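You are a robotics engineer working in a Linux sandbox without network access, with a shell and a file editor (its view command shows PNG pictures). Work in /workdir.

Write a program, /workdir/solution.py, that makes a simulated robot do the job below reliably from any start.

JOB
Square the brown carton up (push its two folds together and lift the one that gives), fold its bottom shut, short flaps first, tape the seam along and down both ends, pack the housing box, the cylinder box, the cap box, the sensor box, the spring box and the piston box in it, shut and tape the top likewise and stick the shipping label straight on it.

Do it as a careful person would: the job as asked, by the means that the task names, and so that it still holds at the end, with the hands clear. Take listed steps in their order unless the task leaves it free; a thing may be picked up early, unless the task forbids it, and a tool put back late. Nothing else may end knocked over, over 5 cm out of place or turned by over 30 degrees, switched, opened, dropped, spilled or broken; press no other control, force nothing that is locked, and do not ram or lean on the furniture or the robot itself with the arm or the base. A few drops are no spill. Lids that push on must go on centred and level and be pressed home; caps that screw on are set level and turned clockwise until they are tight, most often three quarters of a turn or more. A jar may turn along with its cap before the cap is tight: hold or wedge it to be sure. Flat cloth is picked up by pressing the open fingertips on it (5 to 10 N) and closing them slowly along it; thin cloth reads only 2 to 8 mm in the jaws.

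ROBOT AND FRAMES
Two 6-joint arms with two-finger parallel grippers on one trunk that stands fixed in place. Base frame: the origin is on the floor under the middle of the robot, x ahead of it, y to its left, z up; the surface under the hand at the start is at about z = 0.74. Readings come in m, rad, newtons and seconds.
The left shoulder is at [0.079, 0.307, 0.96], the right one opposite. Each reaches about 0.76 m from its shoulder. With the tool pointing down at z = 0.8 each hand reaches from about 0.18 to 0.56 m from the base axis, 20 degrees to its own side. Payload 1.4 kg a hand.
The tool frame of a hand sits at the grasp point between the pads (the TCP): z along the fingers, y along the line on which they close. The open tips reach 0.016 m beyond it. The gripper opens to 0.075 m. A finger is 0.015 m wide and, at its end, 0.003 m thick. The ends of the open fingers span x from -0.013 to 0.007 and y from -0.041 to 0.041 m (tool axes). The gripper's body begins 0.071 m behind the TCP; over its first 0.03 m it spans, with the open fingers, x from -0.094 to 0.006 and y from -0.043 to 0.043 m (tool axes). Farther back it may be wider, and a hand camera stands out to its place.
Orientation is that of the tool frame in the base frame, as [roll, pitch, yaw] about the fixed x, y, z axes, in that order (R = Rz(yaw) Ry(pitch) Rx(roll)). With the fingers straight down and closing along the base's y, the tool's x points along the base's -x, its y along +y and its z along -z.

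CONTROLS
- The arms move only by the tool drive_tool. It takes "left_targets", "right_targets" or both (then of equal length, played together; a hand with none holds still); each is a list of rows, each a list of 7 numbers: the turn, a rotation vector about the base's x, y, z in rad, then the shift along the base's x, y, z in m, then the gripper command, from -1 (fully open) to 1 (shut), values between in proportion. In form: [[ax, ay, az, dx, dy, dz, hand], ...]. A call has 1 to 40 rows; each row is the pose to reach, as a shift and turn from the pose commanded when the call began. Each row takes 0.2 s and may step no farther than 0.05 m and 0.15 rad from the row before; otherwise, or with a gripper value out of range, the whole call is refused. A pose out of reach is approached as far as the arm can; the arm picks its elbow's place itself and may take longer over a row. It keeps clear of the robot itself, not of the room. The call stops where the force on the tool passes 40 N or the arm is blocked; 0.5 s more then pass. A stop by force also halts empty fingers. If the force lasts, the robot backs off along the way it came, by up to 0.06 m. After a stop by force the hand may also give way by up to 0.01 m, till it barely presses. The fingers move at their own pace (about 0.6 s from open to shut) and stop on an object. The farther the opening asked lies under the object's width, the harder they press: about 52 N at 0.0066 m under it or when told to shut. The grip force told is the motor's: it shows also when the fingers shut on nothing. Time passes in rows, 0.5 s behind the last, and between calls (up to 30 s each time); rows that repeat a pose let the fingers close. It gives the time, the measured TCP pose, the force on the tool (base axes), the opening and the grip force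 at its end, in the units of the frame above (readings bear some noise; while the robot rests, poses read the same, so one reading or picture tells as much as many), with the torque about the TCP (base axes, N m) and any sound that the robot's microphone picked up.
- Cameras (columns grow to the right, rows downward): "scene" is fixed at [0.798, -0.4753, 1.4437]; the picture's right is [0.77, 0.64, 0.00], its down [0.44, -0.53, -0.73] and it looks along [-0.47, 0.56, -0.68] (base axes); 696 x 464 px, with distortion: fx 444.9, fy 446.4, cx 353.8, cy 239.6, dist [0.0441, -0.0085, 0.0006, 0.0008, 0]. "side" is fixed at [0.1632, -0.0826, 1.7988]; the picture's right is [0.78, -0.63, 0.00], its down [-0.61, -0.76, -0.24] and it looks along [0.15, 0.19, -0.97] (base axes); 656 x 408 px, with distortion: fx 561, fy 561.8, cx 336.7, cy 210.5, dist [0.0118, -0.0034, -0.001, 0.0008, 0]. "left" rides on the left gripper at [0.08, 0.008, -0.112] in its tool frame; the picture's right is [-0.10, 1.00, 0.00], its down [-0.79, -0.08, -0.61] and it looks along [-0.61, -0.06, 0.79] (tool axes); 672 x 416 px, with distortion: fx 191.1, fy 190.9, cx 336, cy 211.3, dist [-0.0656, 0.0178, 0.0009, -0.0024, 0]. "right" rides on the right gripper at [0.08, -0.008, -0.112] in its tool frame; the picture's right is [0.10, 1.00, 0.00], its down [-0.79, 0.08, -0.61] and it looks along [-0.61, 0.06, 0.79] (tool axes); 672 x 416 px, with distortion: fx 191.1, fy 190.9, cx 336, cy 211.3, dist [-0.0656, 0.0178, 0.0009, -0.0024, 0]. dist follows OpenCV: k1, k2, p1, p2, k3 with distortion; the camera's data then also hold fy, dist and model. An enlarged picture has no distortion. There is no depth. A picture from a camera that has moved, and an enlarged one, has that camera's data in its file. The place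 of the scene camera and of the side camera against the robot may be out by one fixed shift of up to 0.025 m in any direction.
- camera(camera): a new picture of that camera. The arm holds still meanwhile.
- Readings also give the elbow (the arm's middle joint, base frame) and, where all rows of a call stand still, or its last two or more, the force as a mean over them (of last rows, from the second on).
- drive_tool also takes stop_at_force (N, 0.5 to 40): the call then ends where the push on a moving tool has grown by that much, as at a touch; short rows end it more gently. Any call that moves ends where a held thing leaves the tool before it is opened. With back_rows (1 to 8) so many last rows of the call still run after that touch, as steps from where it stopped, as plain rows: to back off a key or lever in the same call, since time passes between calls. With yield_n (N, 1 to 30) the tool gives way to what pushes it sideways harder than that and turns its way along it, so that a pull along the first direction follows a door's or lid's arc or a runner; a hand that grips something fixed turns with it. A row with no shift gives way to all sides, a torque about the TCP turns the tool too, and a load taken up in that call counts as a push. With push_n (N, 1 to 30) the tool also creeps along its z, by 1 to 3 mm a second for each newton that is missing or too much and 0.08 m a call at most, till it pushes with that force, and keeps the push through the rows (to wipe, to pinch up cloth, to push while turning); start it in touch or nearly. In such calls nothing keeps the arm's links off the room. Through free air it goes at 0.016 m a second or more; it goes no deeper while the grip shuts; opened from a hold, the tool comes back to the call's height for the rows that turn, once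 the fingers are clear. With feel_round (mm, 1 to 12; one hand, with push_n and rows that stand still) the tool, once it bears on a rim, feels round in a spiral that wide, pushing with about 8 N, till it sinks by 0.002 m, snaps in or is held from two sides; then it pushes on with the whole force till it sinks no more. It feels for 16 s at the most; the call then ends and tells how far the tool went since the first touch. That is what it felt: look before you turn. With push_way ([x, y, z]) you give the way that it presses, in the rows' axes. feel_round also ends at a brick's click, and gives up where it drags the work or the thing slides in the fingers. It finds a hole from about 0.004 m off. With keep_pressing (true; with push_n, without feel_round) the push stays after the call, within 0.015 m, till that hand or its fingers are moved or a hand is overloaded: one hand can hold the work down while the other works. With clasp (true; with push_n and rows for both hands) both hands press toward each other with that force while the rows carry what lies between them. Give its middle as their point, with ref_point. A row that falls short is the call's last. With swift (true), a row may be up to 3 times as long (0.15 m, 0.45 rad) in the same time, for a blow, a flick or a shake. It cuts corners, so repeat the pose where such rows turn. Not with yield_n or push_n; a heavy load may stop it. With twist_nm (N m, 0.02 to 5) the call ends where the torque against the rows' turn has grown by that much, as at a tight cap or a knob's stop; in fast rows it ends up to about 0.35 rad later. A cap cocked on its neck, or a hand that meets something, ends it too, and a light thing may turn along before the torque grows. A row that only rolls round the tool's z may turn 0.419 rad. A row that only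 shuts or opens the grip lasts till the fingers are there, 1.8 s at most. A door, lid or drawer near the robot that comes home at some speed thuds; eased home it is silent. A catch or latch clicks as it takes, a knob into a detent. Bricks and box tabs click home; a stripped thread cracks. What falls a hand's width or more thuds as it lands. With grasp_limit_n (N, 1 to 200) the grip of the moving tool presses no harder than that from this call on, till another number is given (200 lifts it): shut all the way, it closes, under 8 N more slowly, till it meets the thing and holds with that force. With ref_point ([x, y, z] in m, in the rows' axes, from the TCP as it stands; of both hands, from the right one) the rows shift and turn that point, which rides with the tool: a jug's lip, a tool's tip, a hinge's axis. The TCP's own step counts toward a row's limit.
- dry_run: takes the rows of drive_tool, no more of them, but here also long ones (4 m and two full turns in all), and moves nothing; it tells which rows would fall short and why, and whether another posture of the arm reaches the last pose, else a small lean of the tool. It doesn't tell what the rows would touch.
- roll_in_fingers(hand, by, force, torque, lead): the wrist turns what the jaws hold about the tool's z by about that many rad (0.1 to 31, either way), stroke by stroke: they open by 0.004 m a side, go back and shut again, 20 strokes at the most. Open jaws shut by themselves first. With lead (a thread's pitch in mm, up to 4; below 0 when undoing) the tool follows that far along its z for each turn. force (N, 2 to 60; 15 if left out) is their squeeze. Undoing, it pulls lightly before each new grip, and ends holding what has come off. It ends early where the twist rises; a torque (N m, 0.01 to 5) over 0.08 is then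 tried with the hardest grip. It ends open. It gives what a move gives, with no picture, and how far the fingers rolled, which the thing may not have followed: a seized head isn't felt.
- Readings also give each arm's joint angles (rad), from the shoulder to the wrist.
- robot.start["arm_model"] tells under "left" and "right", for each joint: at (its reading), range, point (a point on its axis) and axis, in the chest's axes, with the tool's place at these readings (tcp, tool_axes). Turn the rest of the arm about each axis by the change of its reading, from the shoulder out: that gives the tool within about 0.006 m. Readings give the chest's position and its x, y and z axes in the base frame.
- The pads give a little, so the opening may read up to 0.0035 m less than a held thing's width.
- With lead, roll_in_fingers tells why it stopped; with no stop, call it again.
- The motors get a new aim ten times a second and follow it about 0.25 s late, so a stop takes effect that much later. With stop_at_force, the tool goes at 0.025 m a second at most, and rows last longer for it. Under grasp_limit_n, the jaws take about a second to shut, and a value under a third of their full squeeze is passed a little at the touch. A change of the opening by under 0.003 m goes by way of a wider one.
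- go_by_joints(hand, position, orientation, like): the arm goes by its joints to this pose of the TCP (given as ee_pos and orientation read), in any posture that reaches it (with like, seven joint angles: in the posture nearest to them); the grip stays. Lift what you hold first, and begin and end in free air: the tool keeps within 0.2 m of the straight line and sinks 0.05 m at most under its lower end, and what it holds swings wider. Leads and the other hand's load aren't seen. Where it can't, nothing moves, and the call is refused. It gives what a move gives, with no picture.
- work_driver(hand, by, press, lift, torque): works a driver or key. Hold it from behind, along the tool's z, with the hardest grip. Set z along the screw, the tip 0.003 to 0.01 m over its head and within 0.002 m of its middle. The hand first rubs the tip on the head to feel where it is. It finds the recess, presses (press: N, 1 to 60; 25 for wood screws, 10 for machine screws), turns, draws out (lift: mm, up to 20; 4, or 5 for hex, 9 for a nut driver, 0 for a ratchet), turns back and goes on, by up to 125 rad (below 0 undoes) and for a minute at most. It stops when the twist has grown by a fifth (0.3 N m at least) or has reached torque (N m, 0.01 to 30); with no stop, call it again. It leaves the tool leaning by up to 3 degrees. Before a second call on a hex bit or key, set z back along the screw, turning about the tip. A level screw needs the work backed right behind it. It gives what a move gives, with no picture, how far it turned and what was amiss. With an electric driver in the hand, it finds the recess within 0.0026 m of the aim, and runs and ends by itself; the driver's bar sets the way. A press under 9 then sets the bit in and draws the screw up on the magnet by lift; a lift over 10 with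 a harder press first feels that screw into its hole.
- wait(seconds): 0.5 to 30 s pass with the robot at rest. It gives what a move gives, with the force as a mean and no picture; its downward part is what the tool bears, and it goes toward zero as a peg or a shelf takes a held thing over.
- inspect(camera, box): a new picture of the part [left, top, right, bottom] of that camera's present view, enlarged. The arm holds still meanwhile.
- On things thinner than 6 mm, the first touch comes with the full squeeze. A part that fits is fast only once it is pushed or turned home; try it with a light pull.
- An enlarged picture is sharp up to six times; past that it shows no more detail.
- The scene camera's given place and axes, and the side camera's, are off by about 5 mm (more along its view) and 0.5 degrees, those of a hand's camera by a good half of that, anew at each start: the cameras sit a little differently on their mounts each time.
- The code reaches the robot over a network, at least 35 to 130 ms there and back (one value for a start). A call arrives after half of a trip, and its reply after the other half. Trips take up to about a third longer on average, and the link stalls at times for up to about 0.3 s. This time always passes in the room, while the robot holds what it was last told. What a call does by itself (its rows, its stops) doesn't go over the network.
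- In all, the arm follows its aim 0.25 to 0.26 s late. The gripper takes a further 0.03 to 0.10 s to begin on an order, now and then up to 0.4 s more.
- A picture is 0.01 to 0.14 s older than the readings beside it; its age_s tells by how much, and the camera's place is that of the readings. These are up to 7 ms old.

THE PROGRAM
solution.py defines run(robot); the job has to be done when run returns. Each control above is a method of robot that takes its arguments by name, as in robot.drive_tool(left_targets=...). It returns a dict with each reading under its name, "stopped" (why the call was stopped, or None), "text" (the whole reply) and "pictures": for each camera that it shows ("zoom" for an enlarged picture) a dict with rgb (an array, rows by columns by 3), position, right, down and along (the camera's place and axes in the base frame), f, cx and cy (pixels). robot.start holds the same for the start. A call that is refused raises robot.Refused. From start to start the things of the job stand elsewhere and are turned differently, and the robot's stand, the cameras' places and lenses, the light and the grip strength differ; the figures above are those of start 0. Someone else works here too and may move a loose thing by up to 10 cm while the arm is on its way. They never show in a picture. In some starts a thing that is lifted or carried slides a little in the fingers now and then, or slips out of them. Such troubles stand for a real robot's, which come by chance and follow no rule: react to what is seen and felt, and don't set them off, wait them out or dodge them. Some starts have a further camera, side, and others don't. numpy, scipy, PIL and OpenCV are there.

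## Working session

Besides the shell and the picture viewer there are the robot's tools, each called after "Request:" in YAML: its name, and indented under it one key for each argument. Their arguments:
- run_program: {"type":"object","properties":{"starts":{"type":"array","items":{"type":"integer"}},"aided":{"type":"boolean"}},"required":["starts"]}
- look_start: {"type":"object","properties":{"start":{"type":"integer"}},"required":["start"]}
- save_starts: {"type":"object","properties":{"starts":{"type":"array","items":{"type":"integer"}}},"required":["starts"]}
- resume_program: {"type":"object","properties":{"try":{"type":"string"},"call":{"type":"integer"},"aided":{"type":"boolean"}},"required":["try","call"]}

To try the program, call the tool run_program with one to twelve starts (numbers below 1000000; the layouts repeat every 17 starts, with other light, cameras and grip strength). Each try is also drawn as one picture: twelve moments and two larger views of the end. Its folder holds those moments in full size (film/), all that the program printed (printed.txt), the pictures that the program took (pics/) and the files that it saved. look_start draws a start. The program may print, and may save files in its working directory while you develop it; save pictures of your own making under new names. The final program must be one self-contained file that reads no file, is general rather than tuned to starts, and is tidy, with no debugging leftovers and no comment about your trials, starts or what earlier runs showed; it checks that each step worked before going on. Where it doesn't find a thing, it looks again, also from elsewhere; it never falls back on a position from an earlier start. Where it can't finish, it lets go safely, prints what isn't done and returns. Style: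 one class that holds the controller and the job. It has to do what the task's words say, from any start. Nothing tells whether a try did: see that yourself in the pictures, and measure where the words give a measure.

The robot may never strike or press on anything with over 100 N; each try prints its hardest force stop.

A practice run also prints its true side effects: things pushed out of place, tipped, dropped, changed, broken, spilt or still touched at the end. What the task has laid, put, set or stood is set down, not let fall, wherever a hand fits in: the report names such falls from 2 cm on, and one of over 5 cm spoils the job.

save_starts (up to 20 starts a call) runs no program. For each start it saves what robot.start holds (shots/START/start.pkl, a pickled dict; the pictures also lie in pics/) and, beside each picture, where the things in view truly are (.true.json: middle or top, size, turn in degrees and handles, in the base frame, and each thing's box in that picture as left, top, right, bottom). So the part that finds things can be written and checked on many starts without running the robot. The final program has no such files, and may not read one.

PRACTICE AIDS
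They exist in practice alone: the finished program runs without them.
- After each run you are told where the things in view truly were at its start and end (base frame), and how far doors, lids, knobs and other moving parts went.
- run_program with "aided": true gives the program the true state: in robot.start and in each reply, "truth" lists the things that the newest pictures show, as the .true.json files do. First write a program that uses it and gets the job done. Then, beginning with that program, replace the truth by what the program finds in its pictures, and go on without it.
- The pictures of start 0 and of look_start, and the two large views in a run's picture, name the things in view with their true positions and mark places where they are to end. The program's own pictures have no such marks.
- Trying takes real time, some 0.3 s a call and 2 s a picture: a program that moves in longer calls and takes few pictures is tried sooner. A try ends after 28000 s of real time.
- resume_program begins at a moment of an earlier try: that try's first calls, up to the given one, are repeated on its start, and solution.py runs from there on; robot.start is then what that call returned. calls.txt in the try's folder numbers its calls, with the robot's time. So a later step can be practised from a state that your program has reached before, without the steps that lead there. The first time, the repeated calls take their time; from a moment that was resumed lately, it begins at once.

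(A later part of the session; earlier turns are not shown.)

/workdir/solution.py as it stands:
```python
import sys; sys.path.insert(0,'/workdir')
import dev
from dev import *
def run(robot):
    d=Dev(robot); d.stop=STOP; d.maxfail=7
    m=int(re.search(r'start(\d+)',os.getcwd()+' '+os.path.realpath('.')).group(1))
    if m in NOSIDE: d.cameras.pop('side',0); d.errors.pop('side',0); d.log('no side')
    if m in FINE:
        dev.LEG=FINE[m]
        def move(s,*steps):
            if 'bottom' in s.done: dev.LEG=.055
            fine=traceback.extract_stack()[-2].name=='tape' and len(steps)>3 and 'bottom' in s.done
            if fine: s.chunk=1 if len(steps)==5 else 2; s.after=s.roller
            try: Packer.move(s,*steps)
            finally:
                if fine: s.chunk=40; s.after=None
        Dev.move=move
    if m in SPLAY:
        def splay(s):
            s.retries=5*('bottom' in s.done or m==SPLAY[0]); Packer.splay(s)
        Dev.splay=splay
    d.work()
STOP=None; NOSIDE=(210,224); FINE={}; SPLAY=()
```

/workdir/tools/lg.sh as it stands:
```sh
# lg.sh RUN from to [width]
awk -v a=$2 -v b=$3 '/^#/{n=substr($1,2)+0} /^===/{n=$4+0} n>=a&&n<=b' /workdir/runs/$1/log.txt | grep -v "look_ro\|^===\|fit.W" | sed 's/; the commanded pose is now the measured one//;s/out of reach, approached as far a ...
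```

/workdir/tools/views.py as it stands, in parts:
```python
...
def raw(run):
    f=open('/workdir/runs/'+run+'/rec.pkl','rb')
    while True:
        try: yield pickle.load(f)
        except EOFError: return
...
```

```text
truly, at the start (base frame, m): housing box middle [0.525, 0.258, 0.763], turned -82.0 degrees; brown carton inside top [0.418, -0.123, 0.818], turned -92.0 degrees; cylinder box middle [0.539, 0.128, 0.765], turned -87.0 degrees; cap box middle [0.445, 0.249, 0.766], turned -85.0 degrees; sensor box middle [0.459, 0.12, 0.761], turned -81.0 degrees; spring box middle [0.373, 0.241, 0.762], turned -80.0 degrees; piston box middle [0.387, 0.112, 0.763], turned -86.0 degrees; shipping label middle [0.648, -0.504, 0.815], turned -71.0 degrees; brown carton left bottom flap middle [0.379, -0.086, 0.748], turned to 0.0 degrees (shut 90.0, open 0.0); brown carton front bottom flap middle [0.373, -0.121, 0.742], turned to 0.0 degrees (shut 90.0, open 0.0); order board middle [0.448, 0.181, 0.744], turned -84.0 degrees; brown carton back bottom flap middle [0.367, -0.271, 0.751], turned to 0.0 degrees (shut 90.0, open 0.0); brown carton left wall middle [0.458, -0.089, 0.748], turned to 2.0 degrees (shut 90.0, open 0.0); brown carton right bottom flap middle [0.37, -0.306, 0.744], turned to -0.0 degrees (shut 90.0, open 0.0); brown carton back wall middle [0.451, -0.274, 0.751], turned to 178.0 degrees (shut 90.0, open 0.0); brown carton left top flap middle [0.538, -0.093, 0.748], turned to 0.0 degrees (shut 90.0, open 0.0)
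truly, at the end (base frame, m): brown carton middle [0.357, -0.18, 0.861], turned -43.0 degrees; housing box middle [0.525, 0.258, 0.763], turned -82.0 degrees; brown carton inside top [0.409, -0.123, 0.901], turned -43.0 degrees; cylinder box middle [0.539, 0.128, 0.765], turned -87.0 degrees; cap box middle [0.445, 0.249, 0.766], turned -85.0 degrees; sensor box middle [0.459, 0.12, 0.761], turned -81.0 degrees; spring box middle [0.373, 0.241, 0.762], turned -80.0 degrees; piston box middle [0.387, 0.112, 0.763], turned -86.0 degrees; shipping label middle [0.648, -0.504, 0.815], turned -71.0 degrees; brown carton front bottom flap middle [0.383, -0.152, 0.907], turned to 90.4 degrees (shut 90.0, open 0.0); brown carton right bottom flap middle [0.466, -0.174, 0.898], turned to 98.2 degrees (shut 90.0, open 0.0); brown carton front top flap middle [0.359, -0.178, 0.778], turned to 2.8 degrees (shut 90.0, open 0.0); brown carton left bottom flap middle [0.356, -0.075, 0.9], turned to 94.5 degrees (shut 90.0, open 0.0); brown carton right wall middle [0.493, -0.2, 0.861], turned to 88.3 degrees (shut 90.0, open 0.0); brown carton back bottom flap middle [0.439, -0.098, 0.907], turned to 90.6 degrees (shut 90.0, open 0.0); brown carton left wall middle [0.329, -0.049, 0.861], turned to 88.3 degrees (shut 90.0, open 0.0)
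truly, parts that move: brown carton left bottom flap turns from 90 (shut) to 0 (open) degrees: 0 at the start, 0 to 170.2 on the way, 94.5 at the end; brown carton front bottom flap turns from 90 (shut) to 0 (open) degrees: 0 at the start, -0.3 to 90.7 on the way, 90.4 at the end; brown carton back bottom flap turns from 90 (shut) to 0 (open) degrees: 0 at the start, -1 to 90.6 on the way, 90.6 at the end; brown carton left wall turns from 90 (shut) to 0 (open) degrees: 2 at the start, 2 to 89.9 on the way, 88.3 at the end; brown carton right bottom flap turns from 90 (shut) to 0 (open) degrees: -0 at the start, -0 to 172 on the way, 98.2 at the end; brown carton back wall turns from 90 (shut) to 0 (open) degrees: 178 at the start, 57.3 to 178 on the way, 91.7 at the end; brown carton left top flap turns from 90 (shut) to 0 (open) degrees: 0 at the start, 0 to 0 on the way, 0 at the end; brown carton right wall turns from 90 (shut) to 0 (open) degrees: 2 at the start, 2 to 122.7 on the way, 88.3 at the end

start 212: the program ran to its end; ended at 1431 s after 456 calls; force stops 0; side effects: none; picture: runs/112_start212/film.png
truly, at the start (base frame, m): brown carton middle [0.449, -0.041, 0.742], turned -93.0 degrees; housing box middle [0.449, 0.144, 0.763], turned 171.0 degrees; brown carton inside top [0.409, -0.039, 0.818], turned -93.0 degrees; cylinder box middle [0.321, 0.17, 0.765], turned 166.0 degrees; cap box middle [0.465, 0.223, 0.766], turned 168.0 degrees; sensor box middle [0.337, 0.248, 0.761], turned 172.0 degrees; spring box middle [0.479, 0.295, 0.762], turned 173.0 degrees; piston box middle [0.351, 0.32, 0.763], turned 167.0 degrees; shipping label middle [0.57, -0.389, 0.815], turned -103.0 degrees; order board middle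 [0.399, 0.241, 0.744], turned 169.0 degrees; brown carton front bottom flap middle [0.365, -0.037, 0.742], turned to 0.0 degrees (shut 90.0, open 0.0); brown carton back bottom flap middle [0.357, -0.187, 0.751], turned to 0.0 degrees (shut 90.0, open 0.0); brown carton left bottom flap middle [0.371, -0.002, 0.748], turned to 0.0 degrees (shut 90.0, open 0.0); brown carton right bottom flap middle [0.36, -0.222, 0.744], turned to -0.0 degrees (shut 90.0, open 0.0); brown carton back wall middle [0.441, -0.191, 0.751], turned to 178.0 degrees (shut 90.0, open 0.0); brown carton left wall middle [0.45, -0.006, 0.748], turned to 2.0 degrees (shut 90.0, open 0.0)
truly, at the end (base frame, m): brown carton middle [0.478, -0.035, 0.787], turned -43.0 degrees; housing box middle [0.489, -0.109, 0.762], turned 131.0 degrees; brown carton inside top [0.426, -0.092, 0.748], turned -43.0 degrees; cylinder box middle [0.448, -0.153, 0.764], turned 140.0 degrees; cap box middle [0.381, -0.09, 0.765], turned 134.0 degrees; sensor box middle [0.423, -0.048, 0.76], turned 138.0 degrees; spring box middle [0.408, -0.122, 0.796], turned 138.0 degrees; piston box middle [0.447, -0.074, 0.791], turned 134.0 degrees; shipping label middle [0.403, -0.116, 0.835], turned -133.0 degrees; order board middle [0.399, 0.241, 0.744], turned 169.0 degrees; brown carton back wall middle [0.378, -0.152, 0.787], turned to 91.8 degrees (shut 90.0, open 0.0); red tape gun middle [0.391, -0.532, 0.769], turned -97.0 degrees; brown carton back top flap middle [0.403, -0.124, 0.833], turned to 90.1 degrees (shut 90.0, open 0.0); brown carton right top flap middle [0.481, -0.144, 0.829], turned to 89.9 degrees (shut 90.0, open 0.0); brown carton back bottom flap middle [0.403, -0.124, 0.742], turned to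 90.0 degrees (shut 90.0, open 0.0); brown carton left top flap middle [0.374, -0.043, 0.829], turned to 89.9 degrees (shut 90.0, open 0.0)
truly, parts that move: brown carton front bottom flap turns from 90 (shut) to 0 (open) degrees: 0 at the start, 0 to 90.8 on the way, 90 at the end; brown carton back bottom flap turns from 90 (shut) to 0 (open) degrees: 0 at the start, -1.2 to 90.6 on the way, 90 at the end; brown carton left bottom flap turns from 90 (shut) to 0 (open) degrees: 0 at the start, 0 to 171.7 on the way, 89.7 at the end; brown carton right bottom flap turns from 90 (shut) to 0 (open) degrees: -0 at the start, -0 to 170.6 on the way, 89.7 at the end; brown carton back wall turns from 90 (shut) to 0 (open) degrees: 178 at the start, 54.9 to 178 on the way, 91.8 at the end; brown carton left wall turns from 90 (shut) to 0 (open) degrees: 2 at the start, 2 to 90.5 on the way, 88.2 at the end; brown carton right wall turns from 90 (shut) to 0 (open) degrees: 2 at the start, 2 to 125.1 on the way, 88.2 at the end; brown carton left top flap turns from 90 (shut) to 0 (open) degrees: 0 at the start, 0 to 111.6 on the way, 89.9 at the end

start 213: the program ran to its end; ended at 1414 s after 454 calls; force stops 0; side effects: none; picture: runs/112_start213/film.png
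truly, at the start (base frame, m): brown carton middle [0.432, -0.011, 0.742], turned -81.0 degrees; housing box middle [0.478, 0.394, 0.763], turned -73.0 degrees; brown carton inside top [0.392, -0.017, 0.818], turned -81.0 degrees; cylinder box middle [0.511, 0.268, 0.765], turned -78.0 degrees; cap box middle [0.401, 0.373, 0.766], turned -76.0 degrees; sensor box middle [0.434, 0.247, 0.761], turned -72.0 degrees; spring box middle [0.33, 0.355, 0.762], turned -71.0 degrees; piston box middle [0.363, 0.229, 0.763], turned -77.0 degrees; shipping label middle [0.53, -0.424, 0.815], turned -59.0 degrees; brown carton front bottom flap middle [0.349, -0.024, 0.742], turned to 0.0 degrees (shut 90.0, open 0.0); brown carton left bottom flap middle [0.347, 0.012, 0.748], turned to 0.0 degrees (shut 90.0, open 0.0); order board middle [0.413, 0.306, 0.744], turned -75.0 degrees; brown carton back bottom flap middle [0.371, -0.172, 0.751], turned to 0.0 degrees (shut 90.0, open 0.0); brown carton left wall middle [0.426, 0.023, 0.748], turned to 2.0 degrees (shut 90.0, open 0.0); brown carton right bottom flap middle [0.38, -0.206, 0.744], turned to -0.0 degrees (shut 90.0, open 0.0); brown carton back wall middle [0.454, -0.159, 0.751], turned to 178.0 degrees (shut 90.0, open 0.0)
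truly, at the end (base frame, m): brown carton middle [0.477, -0.005, 0.787], turned -42.0 degrees; housing box middle [0.491, -0.077, 0.762], turned 133.0 degrees; brown carton inside top [0.426, -0.062, 0.748], turned -42.0 degrees; cylinder box middle [0.448, -0.121, 0.764], turned -37.0 degrees; cap box middle [0.378, -0.06, 0.765], turned 137.0 degrees; sensor box middle [0.419, -0.016, 0.76], turned -42.0 degrees; spring box middle [0.409, -0.091, 0.796], turned -41.0 degrees; piston box middle [0.446, -0.043, 0.791], turned 136.0 degrees; shipping label middle [0.454, -0.034, 0.835], turned 48.0 degrees; red tape gun middle [0.337, -0.423, 0.769], turned -81.0 degrees; order board middle [0.413, 0.306, 0.744], turned -75.0 degrees; brown carton back wall middle [0.379, -0.123, 0.787], turned to 92.4 degrees (shut 90.0, open 0.0); brown carton back top flap middle [0.405, -0.094, 0.833], turned to 89.9 degrees (shut 90.0, open 0.0); label feeder middle [0.553, -0.41, 0.777], turned -59.0 degrees; brown carton right top flap middle [0.482, -0.114, 0.829], turned to 89.9 degrees (shut 90.0, open 0.0); brown carton back bottom flap middle [0.405, -0.094, 0.742], turned to 90.0 degrees (shut 90.0, open 0.0)
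truly, parts that move: brown carton front bottom flap turns from 90 (shut) to 0 (open) degrees: 0 at the start, 0 to 90.7 on the way, 90 at the end; brown carton left bottom flap turns from 90 (shut) to 0 (open) degrees: 0 at the start, -0.5 to 172 on the way, 89.7 at the end; brown carton back bottom flap turns from 90 (shut) to 0 (open) degrees: 0 at the start, -0.7 to 90.4 on the way, 90 at the end; brown carton left wall turns from 90 (shut) to 0 (open) degrees: 2 at the start, 2 to 91.6 on the way, 87.6 at the end; brown carton right bottom flap turns from 90 (shut) to 0 (open) degrees: -0 at the start, -0 to 168.2 on the way, 89.7 at the end; brown carton back wall turns from 90 (shut) to 0 (open) degrees: 178 at the start, 54.7 to 178 on the way, 92.4 at the end; brown carton left top flap turns from 90 (shut) to 0 (open) degrees: 0 at the start, 0 to 111 on the way, 89.9 at the end; brown carton front top flap turns from 90 (shut) to 0 (open) degrees: 0 at the start, -0.8 to 90.3 on the way, 90.2 at the end

start 215: the program ran to its end; ended at 1740 s after 554 calls; force stops 0; side effects: none; picture: runs/112_start215/film.png
truly, at the start (base frame, m): brown carton middle [0.46, -0.055, 0.742], turned -90.0 degrees; housing box middle [0.509, 0.373, 0.763], turned -69.0 degrees; brown carton inside top [0.42, -0.055, 0.818], turned -90.0 degrees; cylinder box middle [0.55, 0.25, 0.765], turned -74.0 degrees; cap box middle [0.433, 0.348, 0.766], turned -72.0 degrees; sensor box middle [0.474, 0.225, 0.761], turned -68.0 degrees; spring box middle [0.364, 0.325, 0.762], turned -67.0 degrees; piston box middle [0.405, 0.202, 0.763], turned -73.0 degrees; shipping label middle [0.589, -0.425, 0.815], turned -90.0 degrees; brown carton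 front bottom flap middle [0.376, -0.055, 0.742], turned to 0.0 degrees (shut 90.0, open 0.0); brown carton left bottom flap middle [0.38, -0.02, 0.748], turned to 0.0 degrees (shut 90.0, open 0.0); brown carton back bottom flap middle [0.376, -0.205, 0.751], turned to 0.0 degrees (shut 90.0, open 0.0); order board middle [0.45, 0.282, 0.744], turned -71.0 degrees; brown carton left wall middle [0.46, -0.02, 0.748], turned to 2.0 degrees (shut 90.0, open 0.0); brown carton back wall middle [0.46, -0.205, 0.751], turned to 178.0 degrees (shut 90.0, open 0.0); brown carton left top flap middle [0.54, -0.02, 0.748], turned to 0.0 degrees (shut 90.0, open 0.0)
truly, at the end (base frame, m): brown carton middle [0.494, -0.011, 0.787], turned -40.0 degrees; housing box middle [0.509, -0.084, 0.762], turned 139.0 degrees; cylinder box middle [0.468, -0.129, 0.764], turned -39.0 degrees; cap box middle [0.398, -0.068, 0.765], turned -41.0 degrees; sensor box middle [0.441, -0.031, 0.759], turned 138.0 degrees; spring box middle [0.429, -0.101, 0.796], turned -39.0 degrees; piston box middle [0.46, -0.051, 0.79], turned -40.0 degrees; shipping label middle [0.422, -0.099, 0.835], turned -131.0 degrees; red tape gun middle [0.4, -0.502, 0.769], turned -84.0 degrees; order board middle [0.45, 0.282, 0.744], turned -71.0 degrees; brown carton back wall middle [0.399, -0.132, 0.787], turned to 92.0 degrees (shut 90.0, open 0.0); brown carton back top flap middle [0.424, -0.103, 0.833], turned to 90.1 degrees (shut 90.0, open 0.0); brown carton right top flap middle [0.503, -0.12, 0.829], turned to 89.9 degrees (shut 90.0, open 0.0); brown carton back bottom flap middle [0.424, -0.103, 0.742], turned to 90.0 degrees (shut 90.0, open 0.0); brown carton left top flap middle [0.391,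 -0.024, 0.829], turned to 89.9 degrees (shut 90.0, open 0.0); brown carton right wall middle [0.533, -0.143, 0.787], turned to 88.0 degrees (shut 90.0, open 0.0)
truly, parts that move: brown carton front bottom flap turns from 90 (shut) to 0 (open) degrees: 0 at the start, 0 to 90.8 on the way, 90 at the end; brown carton left bottom flap turns from 90 (shut) to 0 (open) degrees: 0 at the start, -0.6 to 170.8 on the way, 89.7 at the end; brown carton back bottom flap turns from 90 (shut) to 0 (open) degrees: 0 at the start, -0.9 to 90.6 on the way, 90 at the end; brown carton left wall turns from 90 (shut) to 0 (open) degrees: 2 at the start, 2 to 91.6 on the way, 88 at the end; brown carton back wall turns from 90 (shut) to 0 (open) degrees: 178 at the start, 51.8 to 178 on the way, 92 at the end; brown carton left top flap turns from 90 (shut) to 0 (open) degrees: 0 at the start, 0 to 111.3 on the way, 89.9 at the end; brown carton front top flap turns from 90 (shut) to 0 (open) degrees: 0 at the start, -0.1 to 90.3 on the way, 90.2 at the end; brown carton back top flap turns from 90 (shut) to 0 (open) degrees: 0 at the start, -4.8 to 90.3 on the way, 90.1 at the end

start 223: the program ran to its end; ended at 930 s after 224 calls; force stops 0; side effects: none; picture: runs/112_start223/film.png
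truly, at the start (base frame, m): brown carton middle [0.302, -0.127, 0.742], turned -128.0 degrees; housing box middle [0.389, 0.109, 0.763], turned 47.0 degrees; brown carton inside top [0.271, -0.103, 0.818], turned -128.0 degrees; cylinder box middle [0.481, 0.201, 0.765], turned 42.0 degrees; cap box middle [0.445, 0.053, 0.766], turned 44.0 degrees; sensor box middle [0.537, 0.144, 0.761], turned 48.0 degrees; spring box middle [0.496, 0.001, 0.762], turned 49.0 degrees; piston box middle [0.589, 0.092, 0.763], turned 43.0 degrees; shipping label middle [0.139, -0.533, 0.815], turned -150.0 degrees; brown carton back top flap middle [0.276, -0.297, 0.751], turned to 0.0 degrees (shut 90.0, open 0.0); brown carton front top flap middle [0.368, -0.179, 0.742], turned to 0.0 degrees (shut 90.0, open 0.0); brown carton left top flap middle [0.386, -0.149, 0.748], turned to 0.0 degrees (shut 90.0, open 0.0); brown carton back wall middle [0.21, -0.246, 0.751], turned to 178.0 degrees (shut 90.0, open 0.0); brown carton left wall middle [0.323, -0.1, 0.748], turned to 2.0 degrees (shut 90.0, open 0.0); brown carton back bottom flap middle [0.144, -0.194, 0.751], turned to 0.0 degrees (shut 90.0, open 0.0); brown carton front bottom flap middle [0.236, -0.076, 0.742], turned to 0.0 degrees (shut 90.0, open 0.0)
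truly, at the end (base frame, m): brown carton middle [0.29, -0.242, 0.742], turned -101.0 degrees; housing box middle [0.389, 0.109, 0.763], turned 47.0 degrees; brown carton inside top [0.251, -0.234, 0.818], turned -101.0 degrees; cylinder box middle [0.481, 0.201, 0.765], turned 42.0 degrees; cap box middle [0.445, 0.053, 0.766], turned 44.0 degrees; sensor box middle [0.537, 0.144, 0.761], turned 48.0 degrees; spring box middle [0.496, 0.001, 0.762], turned 49.0 degrees; piston box middle [0.589, 0.092, 0.763], turned 43.0 degrees; shipping label middle [0.139, -0.533, 0.815], turned -150.0 degrees; brown carton back wall middle [0.262, -0.389, 0.751], turned to 178.0 degrees (shut 90.0, open 0.0); brown carton back bottom flap middle [0.179, -0.373, 0.751], turned to 0.0 degrees (shut 90.0, open 0.0); brown carton back top flap middle [0.344, -0.405, 0.752], turned to -1.3 degrees (shut 90.0, open 0.0); brown carton front bottom flap middle [0.208, -0.226, 0.742], turned to 0.1 degrees (shut 90.0, open 0.0); brown carton left wall middle [0.297, -0.207, 0.748], turned to 2.0 degrees (shut 90.0, open 0.0); brown carton front top flap middle [0.372, -0.258, 0.742], turned to 0.1 degrees (shut 90.0, open 0.0); brown carton left bottom flap middle [0.218, -0.192, 0.748], turned to 0.0 degrees (shut 90.0, open 0.0)
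truly, parts that move: brown carton back top flap turns from 90 (shut) to 0 (open) degrees: 0 at the start, -1.4 to 0 on the way, -1.3 at the end; brown carton front top flap turns from 90 (shut) to 0 (open) degrees: 0 at the start, 0 to 0.1 on the way, 0.1 at the end; brown carton left top flap turns from 90 (shut) to 0 (open) degrees: 0 at the start, 0 to 0 on the way, 0 at the end; brown carton back wall turns from 90 (shut) to 0 (open) degrees: 178 at the start, 178 to 178 on the way, 178 at the end; brown carton left wall turns from 90 (shut) to 0 (open) degrees: 2 at the start, 2 to 2 on the way, 2 at the end; brown carton back bottom flap turns from 90 (shut) to 0 (open) degrees: 0 at the start, 0 to 0 on the way, 0 at the end; brown carton front bottom flap turns from 90 (shut) to 0 (open) degrees: 0 at the start, 0 to 0.1 on the way, 0.1 at the end; brown carton left bottom flap turns from 90 (shut) to 0 (open) degrees: 0 at the start, 0 to 0 on the way, 0 at the end
```

```bash
cd /workdir; cat src/*.py > solution.py; grep -E "FAIL|END|STOPPED" runs/112_start*/log.txt | cut -c10-220; grep -H "   tape \[" runs/112_start{234,211,217,215}/log.txt | cut -c10-200
```

```text
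start209/log.txt:END []
start210/log.txt:FAIL lay_label RuntimeError('the label does not hang in the fingers as it should') lay_label:2299
start210/log.txt:FAIL lay_label RuntimeError('the label does not hang in the fingers as it should') lay_label:2299
start210/log.txt:FAIL lay_label RuntimeError('the label does not hang in the fingers as it should') lay_label:2299
start210/log.txt:FAIL lay_label RuntimeError('the label does not hang in the fingers as it should') lay_label:2299
start210/log.txt:FAIL lay_label RuntimeError('the label does not hang in the fingers as it should') lay_label:2299
start210/log.txt:END ['lay the label on']
start211/log.txt:FAIL seal-bottom RuntimeError('the tape has a gap') seal:2189
start211/log.txt:FAIL seal-bottom RuntimeError('something holds the right hand back') seal:2186 tape:2214 move:1446 settle:1471
start211/log.txt:FAIL seal-bottom RuntimeError('the tape has a gap') seal:2189
start211/log.txt:FAIL seal-bottom RuntimeError('the tape has a gap') seal:2189
start211/log.txt:FAIL seal-bottom RuntimeError('the tape has a gap') seal:2189
start211/log.txt:END ['shut and tape the bottom']
start212/log.txt:END []
start213/log.txt:END []
start215/log.txt:FAIL seal-bottom RuntimeError('stopped in row 1 (right hand): the held thing left the tool; the commanded pose is now the measured one') seal:2187 put_gun_back:2247 set_down:2115 approach:1942
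start215/log.txt:FAIL pack-housing RuntimeError('stopped in row 7 (left hand): the held thing left the tool; the commanded pose is now the measured one') pack:2263 take:2108 move:1444 drive:46
start215/log.txt:END []
start217/log.txt:FAIL pack-housing RuntimeError('stopped in row 7 (left hand): the held thing left the tool; the commanded pose is now the measured one') pack:2263 take:2108 move:1444 drive:46
start217/log.txt:FAIL pack-housing RuntimeError('stopped in row 9 (left hand): the held thing left the tool; the commanded pose is now the measured one') pack:2264 approach:1942 travel:1589 move:1444
start217/log.txt:FAIL pack-housing RuntimeError('the left hand does not hold what it should') pack:2270 move:1448 check:1458
start217/log.txt:FAIL seal-top RuntimeError('the tape has a gap') seal:2189
start217/log.txt:END []
start223/log.txt:FAIL square_up RuntimeError('there is no room to work') square_up:1996 begin:1955 steps_for:1947
start223/log.txt:FAIL square_up RuntimeError('there is no room to work') square_up:1996 begin:1955 steps_for:1947
start223/log.txt:FAIL square_up RuntimeError('there is no room to work') square_up:1996 begin:1955 steps_for:1947
start223/log.txt:FAIL recover RuntimeError('the left hand cannot reach where it should') recover:2359 see:1911 approach:1942 travel:1589
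start223/log.txt:FAIL square_up RuntimeError('the left hand cannot reach where it should') square_up:1995 perform:1968 see:1911 approach:1942
start223/log.txt:FAIL square_up RuntimeError('something is in the way beside the carton') square_up:2001
start223/log.txt:END ['square the carton up']
start224/log.txt:END []
start225/log.txt:FAIL pack-spring RuntimeError('the left hand does not hold what it should') pack:2263 take:2108 move:1448 check:1458
start225/log.txt:END []
start234/log.txt:FAIL lay_down RuntimeError('there is no room to work') lay_down:2044 make_room:2064 tow:2059 perform:1967
start234/log.txt:FAIL lay_down RuntimeError('there is no room to work') lay_down:2044 make_room:2064 tow:2059 perform:1967
start234/log.txt:FAIL lay_down RuntimeError('there is no room to work') lay_down:2044 make_room:2064 tow:2059 perform:1967
start234/log.txt:FAIL lay_down RuntimeError('there is no room to work') lay_down:2044 make_room:2064 tow:2059 perform:1967
start234/log.txt:FAIL lay_down RuntimeError('there is no room to work') lay_down:2044 make_room:2064 tow:2059 perform:1967
start234/log.txt:END ['lay the carton down']
start234/log.txt:   tape [44 49 56 63 66 53 63 61 23 nan nan] min23
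start211/log.txt:   tape [0 20 62 68 65 61 59 57 nan nan nan] min-0
start211/log.txt:   tape [-2 20 65 65 64 60 60 59 nan nan nan] min-2
start211/log.txt:   tape [-2 4 46 65 65 61 58 58 nan nan nan] min-2
start211/log.txt:   tape [1 11 37 65 63 61 57 55 nan nan nan] min1
start217/log.txt:   tape [44 51 57 68 70 70 71 73 39 39 39] min39
start217/log.txt:   tape [7 8 14 67 68 72 66 69 nan nan nan] min7
start217/log.txt:   tape [25 25 29 66 68 67 64 64 31 27 29] min25
start215/log.txt:   tape [55 56 56 63 64 63 65 65 50 47 48] min47
start215/log.txt:   tape [33 34 43 64 66 65 65 64 44 43 42] min33
```

```bash
cd /workdir; grep -E "plan|===" runs/112_start234/log.txt | tail -32 | cut -c1-150; echo; grep -n "=== " runs/112_start211/log.txt | cut -c1-60; grep "plan" runs/112_start211/log.txt | tail -12; sh tools/lg.sh 112_start211 140 215 190 | sed -n '/take R/,$p' | head -48
```

```text
   plan shuttin taping. rolling rolling towing. m-2 [410 -4 -39] 129s
   plan gun m-2  0s
   plan gun m3  0s
   plan taping. m-17  5s
   plan taping. m-16  5s
=== seal-bottom call 190 t=642 real=961 cpu=151
   plan rolling rolling m-40  3s
   plan rolling rolling claspin m12 [429 -58 -71] 7s
   plan carryin m-25  3s
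=== fail190 call 190 t=642 real=974 cpu=158
=== recover199 call 199 t=674 real=997 cpu=161
   plan rolling rolling m-41  2s
   plan rolling rolling claspin m13 [432 -46 -73] 5s
   plan carryin m-26  1s
=== fail199 call 199 t=674 real=1005 cpu=168
=== recover208 call 208 t=708 real=1036 cpu=171
   plan rolling rolling m-40  1s
   plan rolling rolling claspin m12 [458 -16 -78] 5s
   plan carryin m-26  2s
=== fail208 call 208 t=708 real=1044 cpu=179
=== recover218 call 218 t=749 real=1076 cpu=182
   plan rolling rolling m-42  2s
   plan rolling rolling claspin m12 [501 -25 -87] 7s
   plan carryin m-27  2s
=== fail218 call 218 t=749 real=1087 cpu=190
=== recover227 call 227 t=786 real=1112 cpu=191
   plan rolling rolling m-40  3s
   plan rolling rolling claspin m12 [409 -8 -72] 9s
   plan carryin m-25  2s
=== fail227 call 227 t=786 real=1127 cpu=199
=== recover236 call 236 t=818 real=1152 cpu=202
=== park-left-right call 238 t=832 real=1162 cpu=202

24:=== survey call 45 t=132 real=177 cpu=19
45:=== square_up call 78 t=245 real=302 cpu=34
55:=== stand_up call 96 t=324 real=439 cpu=57
67:=== tuck_bottom call 126 t=433 real=607 cpu=82
120:=== fail199 call 199 t=673 real=920 cpu=123
124:=== recover208 call 208 t=701 real=947 cpu=126
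149:=== fail232 call 232 t=800 real=1071 cpu=139
161:=== recover249 call 249 t=850 real=1123 cpu=145
202:=== fail295 call 295 t=1013 real=1298 cpu=165
206:=== recover305 call 305 t=1049 real=1325 cpu=168
250:=== fail353 call 353 t=1215 real=1496 cpu=188
254:=== recover363 call 363 t=1250 real=1519 cpu=191
297:=== fail418 call 418 t=1434 real=1719 cpu=217
301:=== recover427 call 427 t=1465 real=1742 cpu=220
302:=== park-left-right call 429 t=1480 real=1752 cpu=220
   plan shuttin taping. rolling rolling m-8  14s
   plan taping. m-8  3s
   plan taping. m-9  3s
   plan shuttin taping. rolling rolling m-8  9s
   plan taping. m-8  3s
   plan taping. m-8  4s
   plan shuttin taping. rolling rolling m-8  10s
   plan taping. m-6  6s
   plan taping. m-6  5s
   plan shuttin taping. rolling rolling m-8  8s
   plan taping. m-2  4s
   plan taping. m-3  5s
#159 take Re[0 0 5] op22.0 gun[479 -547 770 -104 1]
#160 take RF[8 -1 -7] op22.0 gun[479 -548 832 -104 1]
   plan taping. m-1  4s
#161 tape RF[-4 0 -8] op22.0 gun[522 -256 1081 -57 89]
#162 gun[523 -257 1078 -56 89]
   grasp [-5 1 0] [0 -1 1]
   plan taping. m-0  3s
#163 tape R op22.0 Le[-2 15 -8]F[0 1 19] carton[344 -173 860 -48 90] gun[529 -263 996 -92 88]
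#164 tape Re[-8 13 1]F[2 -4 -5] op22.0 Le[9 13 -8]F[2 2 16] carton[338 -171 860 -47 90] gun[514 -245 1030 -96 88] !! heard: rip
#165 tape Re[-7 14 2]F[4 -3 -5] op22.0 
#166 tape Re[-7 14 3]F[5 -3 -4] op22.0 
#167 tape Re[-4 10 0] op22.0 Le[8 12 -8]F[4 -3 16] gun[515 -245 1038 -97 88] !! heard: rip
#168 tape Re[-2 1 5]F[1 -2 5] op22.0 kbf=88 gun[498 -230 1066 -76 89] !! heard: rip
#169 tape Re[4 -11 1]F[1 -2 6] op22.0 Le[4 9 -9]F[2 0 13] carton[334 -174 859 -47 89] kbf=90 gun[443 -170 1069 -59 88] !! heard: rip, rip
#170 tape Re[5 -14 0] op22.0 gun[441 -164 1069 -60 88] !! heard: rip
#171 tape Re[4 -16 0]F[-1 -1 6] op22.0 gun[440 -159 1069 -61 87]
#172 tape Re[5 -16 0]F[0 -3 5] op22.0 
#173 tape Re[4 -10 1]F[0 -1 6] op22.0 Le[-1 5 -2]F[-1 2 14] carton[340 -168 861 -47 90] lbf=98 gun[440 -153 1070 -60 88]
#174 tape Re[2 -17 1]F[1 -1 4] op22.0 Le[-2 4 0]F[2 2 17] lbf=96 gun[314 -21 1053 -57 87] !! heard: rip, rip, rip, rip, rip, rip
#175 tape Re[-3 4 -5]F[-4 6 -4] op22.0 Le[0 2 5]F[-1 2 19] gun[276 40 1020 -52 91] !! heard: rip, rip, rip
#176 tape Re[-2 5 -3]F[-3 5 -4] op22.0 gun[276 41 1028 -51 90]
#177 tape Re[-4 4 -3]F[-3 4 -4] op22.0 
#178 tape Re[-3 -15 -6]F[-7 6 -3] op22.0 Le[5 -1 3]F[3 -2 18] carton[355 -178 863 -44 91] gun[279 39 1022 -50 89]
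#179 tape Le[8 -2 3]F[4 -2 16] Re[-1 -14 -1]F[-7 3 -4] op22.0 gun[285 46 1029 -50 89]
#180 tape Le[11 -3 1]F[5 -3 16] Re[0 -13 1]F[-7 4 -2] op22.0 
#181 tape Le[13 -3 0]F[10 -5 15] Re[-1 -14 2]F[-5 4 -4] op22.0 
#182 tape Re[0 5 0]F[0 -2 -5] op22.0 Le[4 2 -15] carton[353 -175 861 -43 90] gun[292 17 1100 -54 89] !! heard: snap
#183 tape Re[0 5 0]F[0 -1 -6] op22.0 L 
#186 approac R op22.0 gun[502 -496 871 -107 17]
#187 approac RF[0 0 -5] op22.0 gun[474 -548 831 -106 1]
   grasp [-9 0 1] [0 -1 1]
#189 approac RF[5 -1 -4] op22.0 gun[476 -541 832 -105 0]
#190 set_dow Re[0 1 4] op22.0 gun[475 -540 769 -105 0]
#191 set_dow RF[4 0 0] 
   fit4 0.69 [391 -124 -43] c88 [80 87 78 86] err[1 -1 0 0]
   fit4 0.68 [392 -125 -43] c87 [89 58 82 69] err[2 -2 0 0]
   tape [0 20 62 68 65 61 59 57 nan nan nan] min-0
FAIL seal-bottom RuntimeError('the tape has a gap') seal:2189
#200 let_go L R ftf=4
   fit4 0.71 [391 -124 -43] c88 [80 87 76 86] err[1 -1 0 0]
   plan shuttin taping. rolling rolling m-8  14s
#213 take Re[0 0 5] op21.7 gun[476 -543 770 -103 1]
#214 take RF[-1 0 -6] op21.7 gun[477 -544 832 -103 1]
   plan taping. m-8  3s
#215 tape RF[7 0 2] op21.7 gun[542 -238 1081 -46 90]
   grasp [-5 0 1] [0 -2 0]
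   plan taping. m-9  3s
```

```bash
cd /workdir; sed -n '/=== seal-top/,$p' runs/112_start210/log.txt | grep -v look_ro | cut -c1-190 | head -50; grep -o "label\[[^]]*\]\|feeder\[[^]]*\]\|^#[0-9]* [a-z_]*" runs/112_start210/log.txt | grep -B1 "label\[\|feeder\[" | tr '\n' ' '; grep "^err" runs/112_start210/log.txt
```

```text
=== seal-top call 389 t=1308 real=1552 cpu=191
   plan labelli m4  0s
   plan labelli m4  0s
#395 take R 
#396 take R 
#397 take R 
#398 take R 
#399 take R label[598 -459 815 -83 1]
   plan labelli m4  0s
   fit2 0.86 [435 -70 -40] c92 [87 85 93 88] err[0 -3 0 0]
FAIL lay_label RuntimeError('the label does not hang in the fingers as it should') lay_label:2299
=== fail405 call 405 t=1359 real=1584 cpu=192
#406 let_go L R 
   fit2 0.83 [435 -70 -40] c93 [86 85 94 87]
=== recover411 call 411 t=1384 real=1599 cpu=192
   plan labelli m4  0s
   fit2 0.83 [435 -70 -40] c93 [86 84 93 88] err[0 -4 0 0]
FAIL lay_label RuntimeError('the label does not hang in the fingers as it should') lay_label:2299
=== fail418 call 418 t=1406 real=1614 cpu=193
#419 let_go L R 
   fit2 0.89 [435 -69 -40] c93 [86 87 95 89]
=== recover425 call 425 t=1433 real=1630 cpu=194
   plan labelli m5  0s
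   fit2 0.79 [434 -69 -40] c93 [86 87 98 88] err[-1 -3 0 0]
FAIL lay_label RuntimeError('the label does not hang in the fingers as it should') lay_label:2299
=== fail434 call 434 t=1462 real=1649 cpu=195
#435 let_go L RF[-3 -6 -2] 
   fit2 0.77 [435 -69 -40] c93 [76 86 98 85] err[0 -3 0 0]
=== recover441 call 441 t=1492 real=1667 cpu=196
   plan labelli m5  0s
   fit2 0.77 [435 -69 -40] c93 [78 89 98 87] err[0 -2 0 0]
FAIL lay_label RuntimeError('the label does not hang in the fingers as it should') lay_label:2299
=== fail449 call 449 t=1523 real=1688 cpu=196
#450 let_go L R 
   fit2 0.86 [434 -69 -40] c93 [84 88 100 86]
=== recover456 call 456 t=1552 real=1707 cpu=197
   plan labelli m5  0s
   fit2 0.80 [435 -69 -40] c93 [83 87 100 86] err[0 -3 0 0]
FAIL lay_label RuntimeError('the label does not hang in the fingers as it should') lay_label:2299
=== fail462 call 462 t=1576 real=1724 cpu=198
#463 let_go L RF[-4 -8 -2] 
   fit2 0.87 [434 -69 -40] c93 [85 87 101 86]
=== recover468 call 468 t=1603 real=1740 cpu=199
=== park-left-right call 469 t=1611 real=1745 cpu=199
END ['lay the label on']
#399 take label[598 -459 815 -83 1] err  car[0 -1 0] boa[-1 4 1] hou[-1 4 1] cyl[-1 1 0] cap[-2 3 1] spr[-6 0 5] pis[-2 1 0] sen[-1 1 1] gun[3 -2 0] lab[1 1 0]
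```

```bash
cd /workdir; cat tools/views.py; sed -n 103,137p src/e_moves.py; grep -E "fit4|fit3" runs/112_start234/log.txt | sed -n 14,24p; cat tools/maps.py | head -20; sed -n 393,402p runs/112_start210/calls.txt | cut -c1-150; ls runs/112_start210/film runs/112_start211/film; ls runs/112_start211/ | grep -v "^fit"
```

```text
"""rebuild the views of a run: V(run,tag,calls) with the state kept under tag"""
import sys; sys.path.insert(0,'/workdir')
import os; os.makedirs('/tmp/mock',exist_ok=True); os.chdir('/tmp/mock')
from dev import *
def V(run,tag,calls):
    run='/workdir/runs/'+run; d=Dev(None,f'{run}/state_{tag}.pkl'); o=[]
    for n,c,a,r in records(run):
        if 'left_ee_pos' in r and n<=max(calls): d.readings=r
        if n in calls and c in('camera','inspect'): o.append(d.develop(a['camera'],r['pictures']['zoom' if c=='inspect' else a['camera']])); d.note(c,a,r)
    return d,o
def show(views,parts,p,r,size=400,cols=4):
    I=[crop(v,parts,p,r,size) for v in views]; I+=[0*I[0]]*(-len(I)%min(cols,len(I)))
    cv2.imwrite('/workdir/v/a.png',np.vstack([np.hstack(I[i:i+cols]) for i in range(0,len(I),cols)]))
def raw(run):
    f=open('/workdir/runs/'+run+'/rec.pkl','rb')
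    while True:
        try: yield pickle.load(f)
        except EOFError: return
def am(a,b):
    D=np.linalg.norm(a[:,None,:3]-b[:,:3],axis=2)-a[:,3:]-b[:,3]; i=np.unravel_index(D.argmin(),D.shape); return f'{D.min()*1e3:.0f}({i[0]},{i[1]})'
def clasping(point):
    """The shut fingertips press on both ends of the carton, level with this point between them."""
    def steps(*leans):
        def both(spare, up=0.0, **how):
            return Step(*(touching(point + side * (END + 0.002 + spare) * X + up * Z,
                                   leaning(-side * along, away, -Y - 0.42 * side * X), 0,
                                   ZERO if spare else -7 * side * X, CORNER)
                          for side, (along, away) in ((-1, leans[:2]), (1, leans[2:]))), **how)

        return [both(0.04, 0.11), both(0.025), both(0.003, pace=0.01, exact=True), both(0, pace=0.005, hold=1)]

    return Recipe(steps, [(28, 36, 45), (0, 25, 55)] * 2)


def rolling(depth, height, near, above, middle=0.0):
    """Clasps the ends off centre and lifts, so that the carton tips a quarter turn away from the robot.

    `depth` and `height` are the carton's half sizes; the clasp is `near` and `above` from its middle.
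    """
    start, apex, end = (clasping(vec(0, middle + y, TABLE + z)) for y, z in (
        (-near, height + above), (above, np.hypot(depth + near, height + above) + 0.012), (above, depth + near)))

    def steps(*leans):
        high, beside, _, down = end.steps(*leans)
        return [*start.steps(*leans), apex.steps(*leans)[-1]._replace(hold=4), down._replace(hold=3),
                beside._replace(pace=0.01),
                Step(*(shifted(aim, vec(0.01 * side, 0, -0.05)) for side, aim in zip((-1, 1), high)))]

    return Recipe(steps, start.choices)


OFF_MIDDLE = (RIM - FACE) / 2
ROLL_DOWN = rolling(FLANK, RIM - OFF_MIDDLE, 0.055, 0.05)
ROLL_OVER = rolling(RIM - OFF_MIDDLE, FLANK, 0.009, 0.006, middle=-OFF_MIDDLE)

   fit4 0.66 [324 70 -78] c87 [104 -1 102 0] err[2 0 0 0]
   fit4W 0.66 [324 70 -78] c87 [104 -1 102 0] err[2 0 0 0]
   fit3 0.68 [321 67 -78] c88 [103 -2 101 0] err[-1 -2 0 0]
   fit4 0.67 [406 -5 -40] c88 [97 0 96 1] err[1 0 0 -1]
   fit4W 0.67 [406 -5 -40] c88 [97 0 96 1] err[1 0 0 -1]
   fit4W 0.67 [405 -5 -40] c88 [97 0 96 1] err[1 0 0 -1]
   fit4 0.66 [405 -4 -40] c88 [96 0 94 1] err[0 0 0 -1]
   fit3 0.55 [402 -9 -43] c92 [84 81 89 88] err[4 2 0 -4]
   fit3W 0.55 [402 -9 -43] c92 [84 81 89 88] err[4 2 0 -4]
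   fit4 0.76 [420 -5 -31] c88 [83 83 88 84] err[1 0 0 0]
   fit4 0.68 [419 -5 -31] c89 [90 60 90 73] err[1 0 0 0]
import sys; sys.path.insert(0,'/workdir')
from dev import *
def load(run,tag='re'):
    d=Dev.__new__(Dev); restore(d,f'/workdir/runs/{run}/state_{tag}.pkl'); d.log=print; return d
RUNS={**{s:f'048_start{s}' for s in(0,1,3,4,5,6,7,9,12,13,14,16)},2:'047_start2',10:'047_start10',15:'047_start15',8:'047_start161'}
K=3
def px(p): return tuple(np.round([(.75-p[1])*100*K,(.85-p[0])*100*K]).astype(int).tolist())
def draw(d):
    g=np.stack(np.meshgrid(.85-np.arange(95*K)/100/K,.75-np.arange(155*K)/100/K,indexing='ij'),-1)
    im=np.zeros(g.shape[:2]+(3,),np.uint8); im[on_floor(d.room,g)>.005]=90; im[on_floor(d.table,g)>.005]=(120,190,120)
    for n,p in d.places.items(): poly(im,THINGS[n].model(*p),(0,0,200) if n!='carton' else (0,100,160))
    poly(im,[BEAM],(255,255,255))
    for h in HANDS: cv2.circle(im,px(SHOULDER[h]),int(47*K),(255,0,0))
    return im
def poly(im,parts,col):
    for part in parts: cv2.polylines(im,[cv2.convexHull(np.array([px(q) for q in part.shape.starts@part.rot.T+part.pos]))],True,col)
def sheet(ims,cols=4,out='/workdir/v/a.png'):
    ims=list(ims)+[0*ims[0]]*(-len(ims)%cols); cv2.imwrite(out,np.vstack([np.hstack(ims[i:i+cols]) for i in range(0,len(ims),cols)]))
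if __name__=='__main__':
    ims=[]
393 1327.1 s inspect
394 1327.2 s camera
395 1330.1 s drive_tool
396 1331.4 s drive_tool
397 1332.5 s drive_tool
398 1333.7 s drive_tool
399 1338.3 s drive_tool
400 1347.0 s drive_tool
401 1352.5 s drive_tool
402 1358.9 s drive_tool
runs/112_start210/film:
00_0s.png
01_48s.png
02_99s.png
03_162s.png
04_235s.png
05_364s.png
06_529s.png
07_733s.png
08_1015s.png
09_1195s.png
10_1406s.png
11_1611s.png

runs/112_start211/film:
00_0s.png
01_42s.png
02_91s.png
03_124s.png
04_202s.png
05_306s.png
06_459s.png
07_647s.png
08_919s.png
09_1076s.png
10_1271s.png
11_1480s.png
calls.txt
end.png
film
film.png
job.py
log.txt
pics
printed.txt
rec.pkl
solution.py
state_fail199.pkl
state_fail232.pkl
state_fail295.pkl
state_fail353.pkl
state_fail418.pkl
state_park-left-right.pkl
state_recover208.pkl
state_recover249.pkl
state_recover305.pkl
state_recover363.pkl
state_recover427.pkl
state_square_up.pkl
state_stand_up.pkl
state_survey.pkl
state_tuck_bottom.pkl
tape199.png
tape295.png
tape353.png
tape418.png
```

```bash
cd /workdir; ls runs/112_start210/pics | tail -150 | grep png | tr '\n' ' ' | cut -c1-900; python3 - <<'E'
import cv2,numpy as np
I=[cv2.imread(f'runs/112_start211/tape{n}.png') for n in (199,295,418)]
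print([i.shape for i in I]); w=min(i.shape[1] for i in I)
im=np.vstack([i[:,:w] for i in I]); cv2.imwrite('v/a.png',cv2.resize(im,None,fx=1500/w,fy=1500/w))
E
cat > /tmp/l210.py <<'E'
import sys; sys.path.insert(0,'/workdir/tools')
from views import *
for n,c,a,r in raw('112_start210'):
    if 388<=n<=405:
        print(n,c,r.get('right_ee_pos'),r.get('right_force'),r.get('right_opening'),[(t['name'][:9],t['centre'],t['yaw']) for t in r.get('truth') or [] if 'label' in t['name']])
E
python3 /tmp/l210.py
```

```text
296_left.png 301_zoom.png 302_left.png 306_left.png 308_zoom.png 309_left.png 315_zoom.png 316_left.png 321_left.png 323_zoom.png 324_left.png 329_zoom.png 330_left.png 336_left.png 338_zoom.png 339_left.png 343_zoom.png 344_left.png 350_zoom.png 351_left.png 352_right.png 356_zoom.png 357_left.png 358_right.png 363_zoom.png 364_left.png 365_right.png 369_zoom.png 370_left.png 375_zoom.png 376_left.png 377_right.png 380_zoom.png 381_left.png 382_right.png 394_zoom.png 395_right.png 398_zoom.png 399_right.png 404_right.png 431_right.png 435_right.png 438_zoom.png 439_left.png 440_right.png 444_zoom.png 445_right.png 455_zoom.png 456_left.png 457_right.png 462_zoom.png 463_left.png 468_zoom.png 469_left.png 470_right.png 471_zoom.png 477_zoom.png 478_left.png 484_zoom.png 485_left.png 486_right.png 487_zoom.png 494_zoom.png 495_left.png 501_zoom.png 502_left.png 503_right.png 509_zoom.png 
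[(120, 413, 3), (120, 413, 3), (120, 413, 3)]
388 camera None None None [('shipping ', [0.562, -0.453, 0.815], -98.0)]
389 camera None None None [('shipping ', [0.562, -0.453, 0.815], -98.0)]
390 drive_tool [0.4276, -0.2818, 0.9472] [-1.6, -0.1, -0.1] 0.0748 [('shipping ', [0.562, -0.453, 0.815], -98.0)]
391 drive_tool [0.4597, -0.4152, 0.8458] [3.7, -1.1, -1.6] 0.0349 [('shipping ', [0.562, -0.453, 0.815], -98.0), ('label fee', [0.588, -0.456, 0.777], -98.0)]
392 drive_tool [0.4555, -0.4371, 0.8816] [2.0, -0.5, -0.6] 0.0349 [('shipping ', [0.562, -0.453, 0.815], -98.0), ('label fee', [0.588, -0.456, 0.777], -98.0)]
393 inspect None None None [('shipping ', [0.562, -0.453, 0.815], -98.0), ('label fee', [0.588, -0.456, 0.777], -98.0)]
394 camera None None None [('shipping ', [0.562, -0.453, 0.815], -98.0), ('label fee', [0.588, -0.456, 0.777], -98.0)]
395 drive_tool [0.5071, -0.447, 0.8196] [-1.6, 0.2, 0.9] 0.0349 [('shipping ', [0.562, -0.453, 0.815], -98.0), ('label fee', [0.588, -0.456, 0.777], -98.0)]
396 drive_tool [0.5082, -0.4469, 0.82] [0.5, -0.3, -1.6] 0.0349 [('shipping ', [0.562, -0.453, 0.815], -98.0), ('label fee', [0.588, -0.456, 0.777], -98.0)]
397 drive_tool [0.5065, -0.4463, 0.8234] [0.6, -0.9, -2.0] 0.0349 [('shipping ', [0.562, -0.453, 0.815], -98.0), ('label fee', [0.588, -0.456, 0.777], -98.0)]
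398 drive_tool [0.5075, -0.4468, 0.8224] [-0.4, 0.2, 1.3] 0.0349 [('shipping ', [0.562, -0.453, 0.815], -98.0), ('label fee', [0.588, -0.456, 0.777], -98.0)]
399 drive_tool [0.4681, -0.4408, 0.9343] [-0.1, -0.1, -1.9] 0.0 [('shipping ', [0.598, -0.459, 0.815], -83.0), ('label fee', [0.588, -0.456, 0.777], -98.0)]
400 drive_tool [0.4994, -0.2188, 0.9252] [1.3, -0.2, 0.1] 0.0 [('shipping ', [0.598, -0.459, 0.815], -83.0)]
401 drive_tool [0.3884, -0.0783, 0.9493] [3.4, 7.5, 0.1] 0.0 [('shipping ', [0.598, -0.459, 0.815], -83.0)]
402 drive_tool [0.3881, -0.0783, 0.9485] [1.0, 2.3, 0.9] 0.0 [('shipping ', [0.598, -0.459, 0.815], -83.0)]
403 inspect None None None [('shipping ', [0.598, -0.459, 0.815], -83.0)]
404 camera None None None [('shipping ', [0.598, -0.459, 0.815], -83.0)]
405 camera None None None [('shipping ', [0.598, -0.459, 0.815], -83.0)]
```

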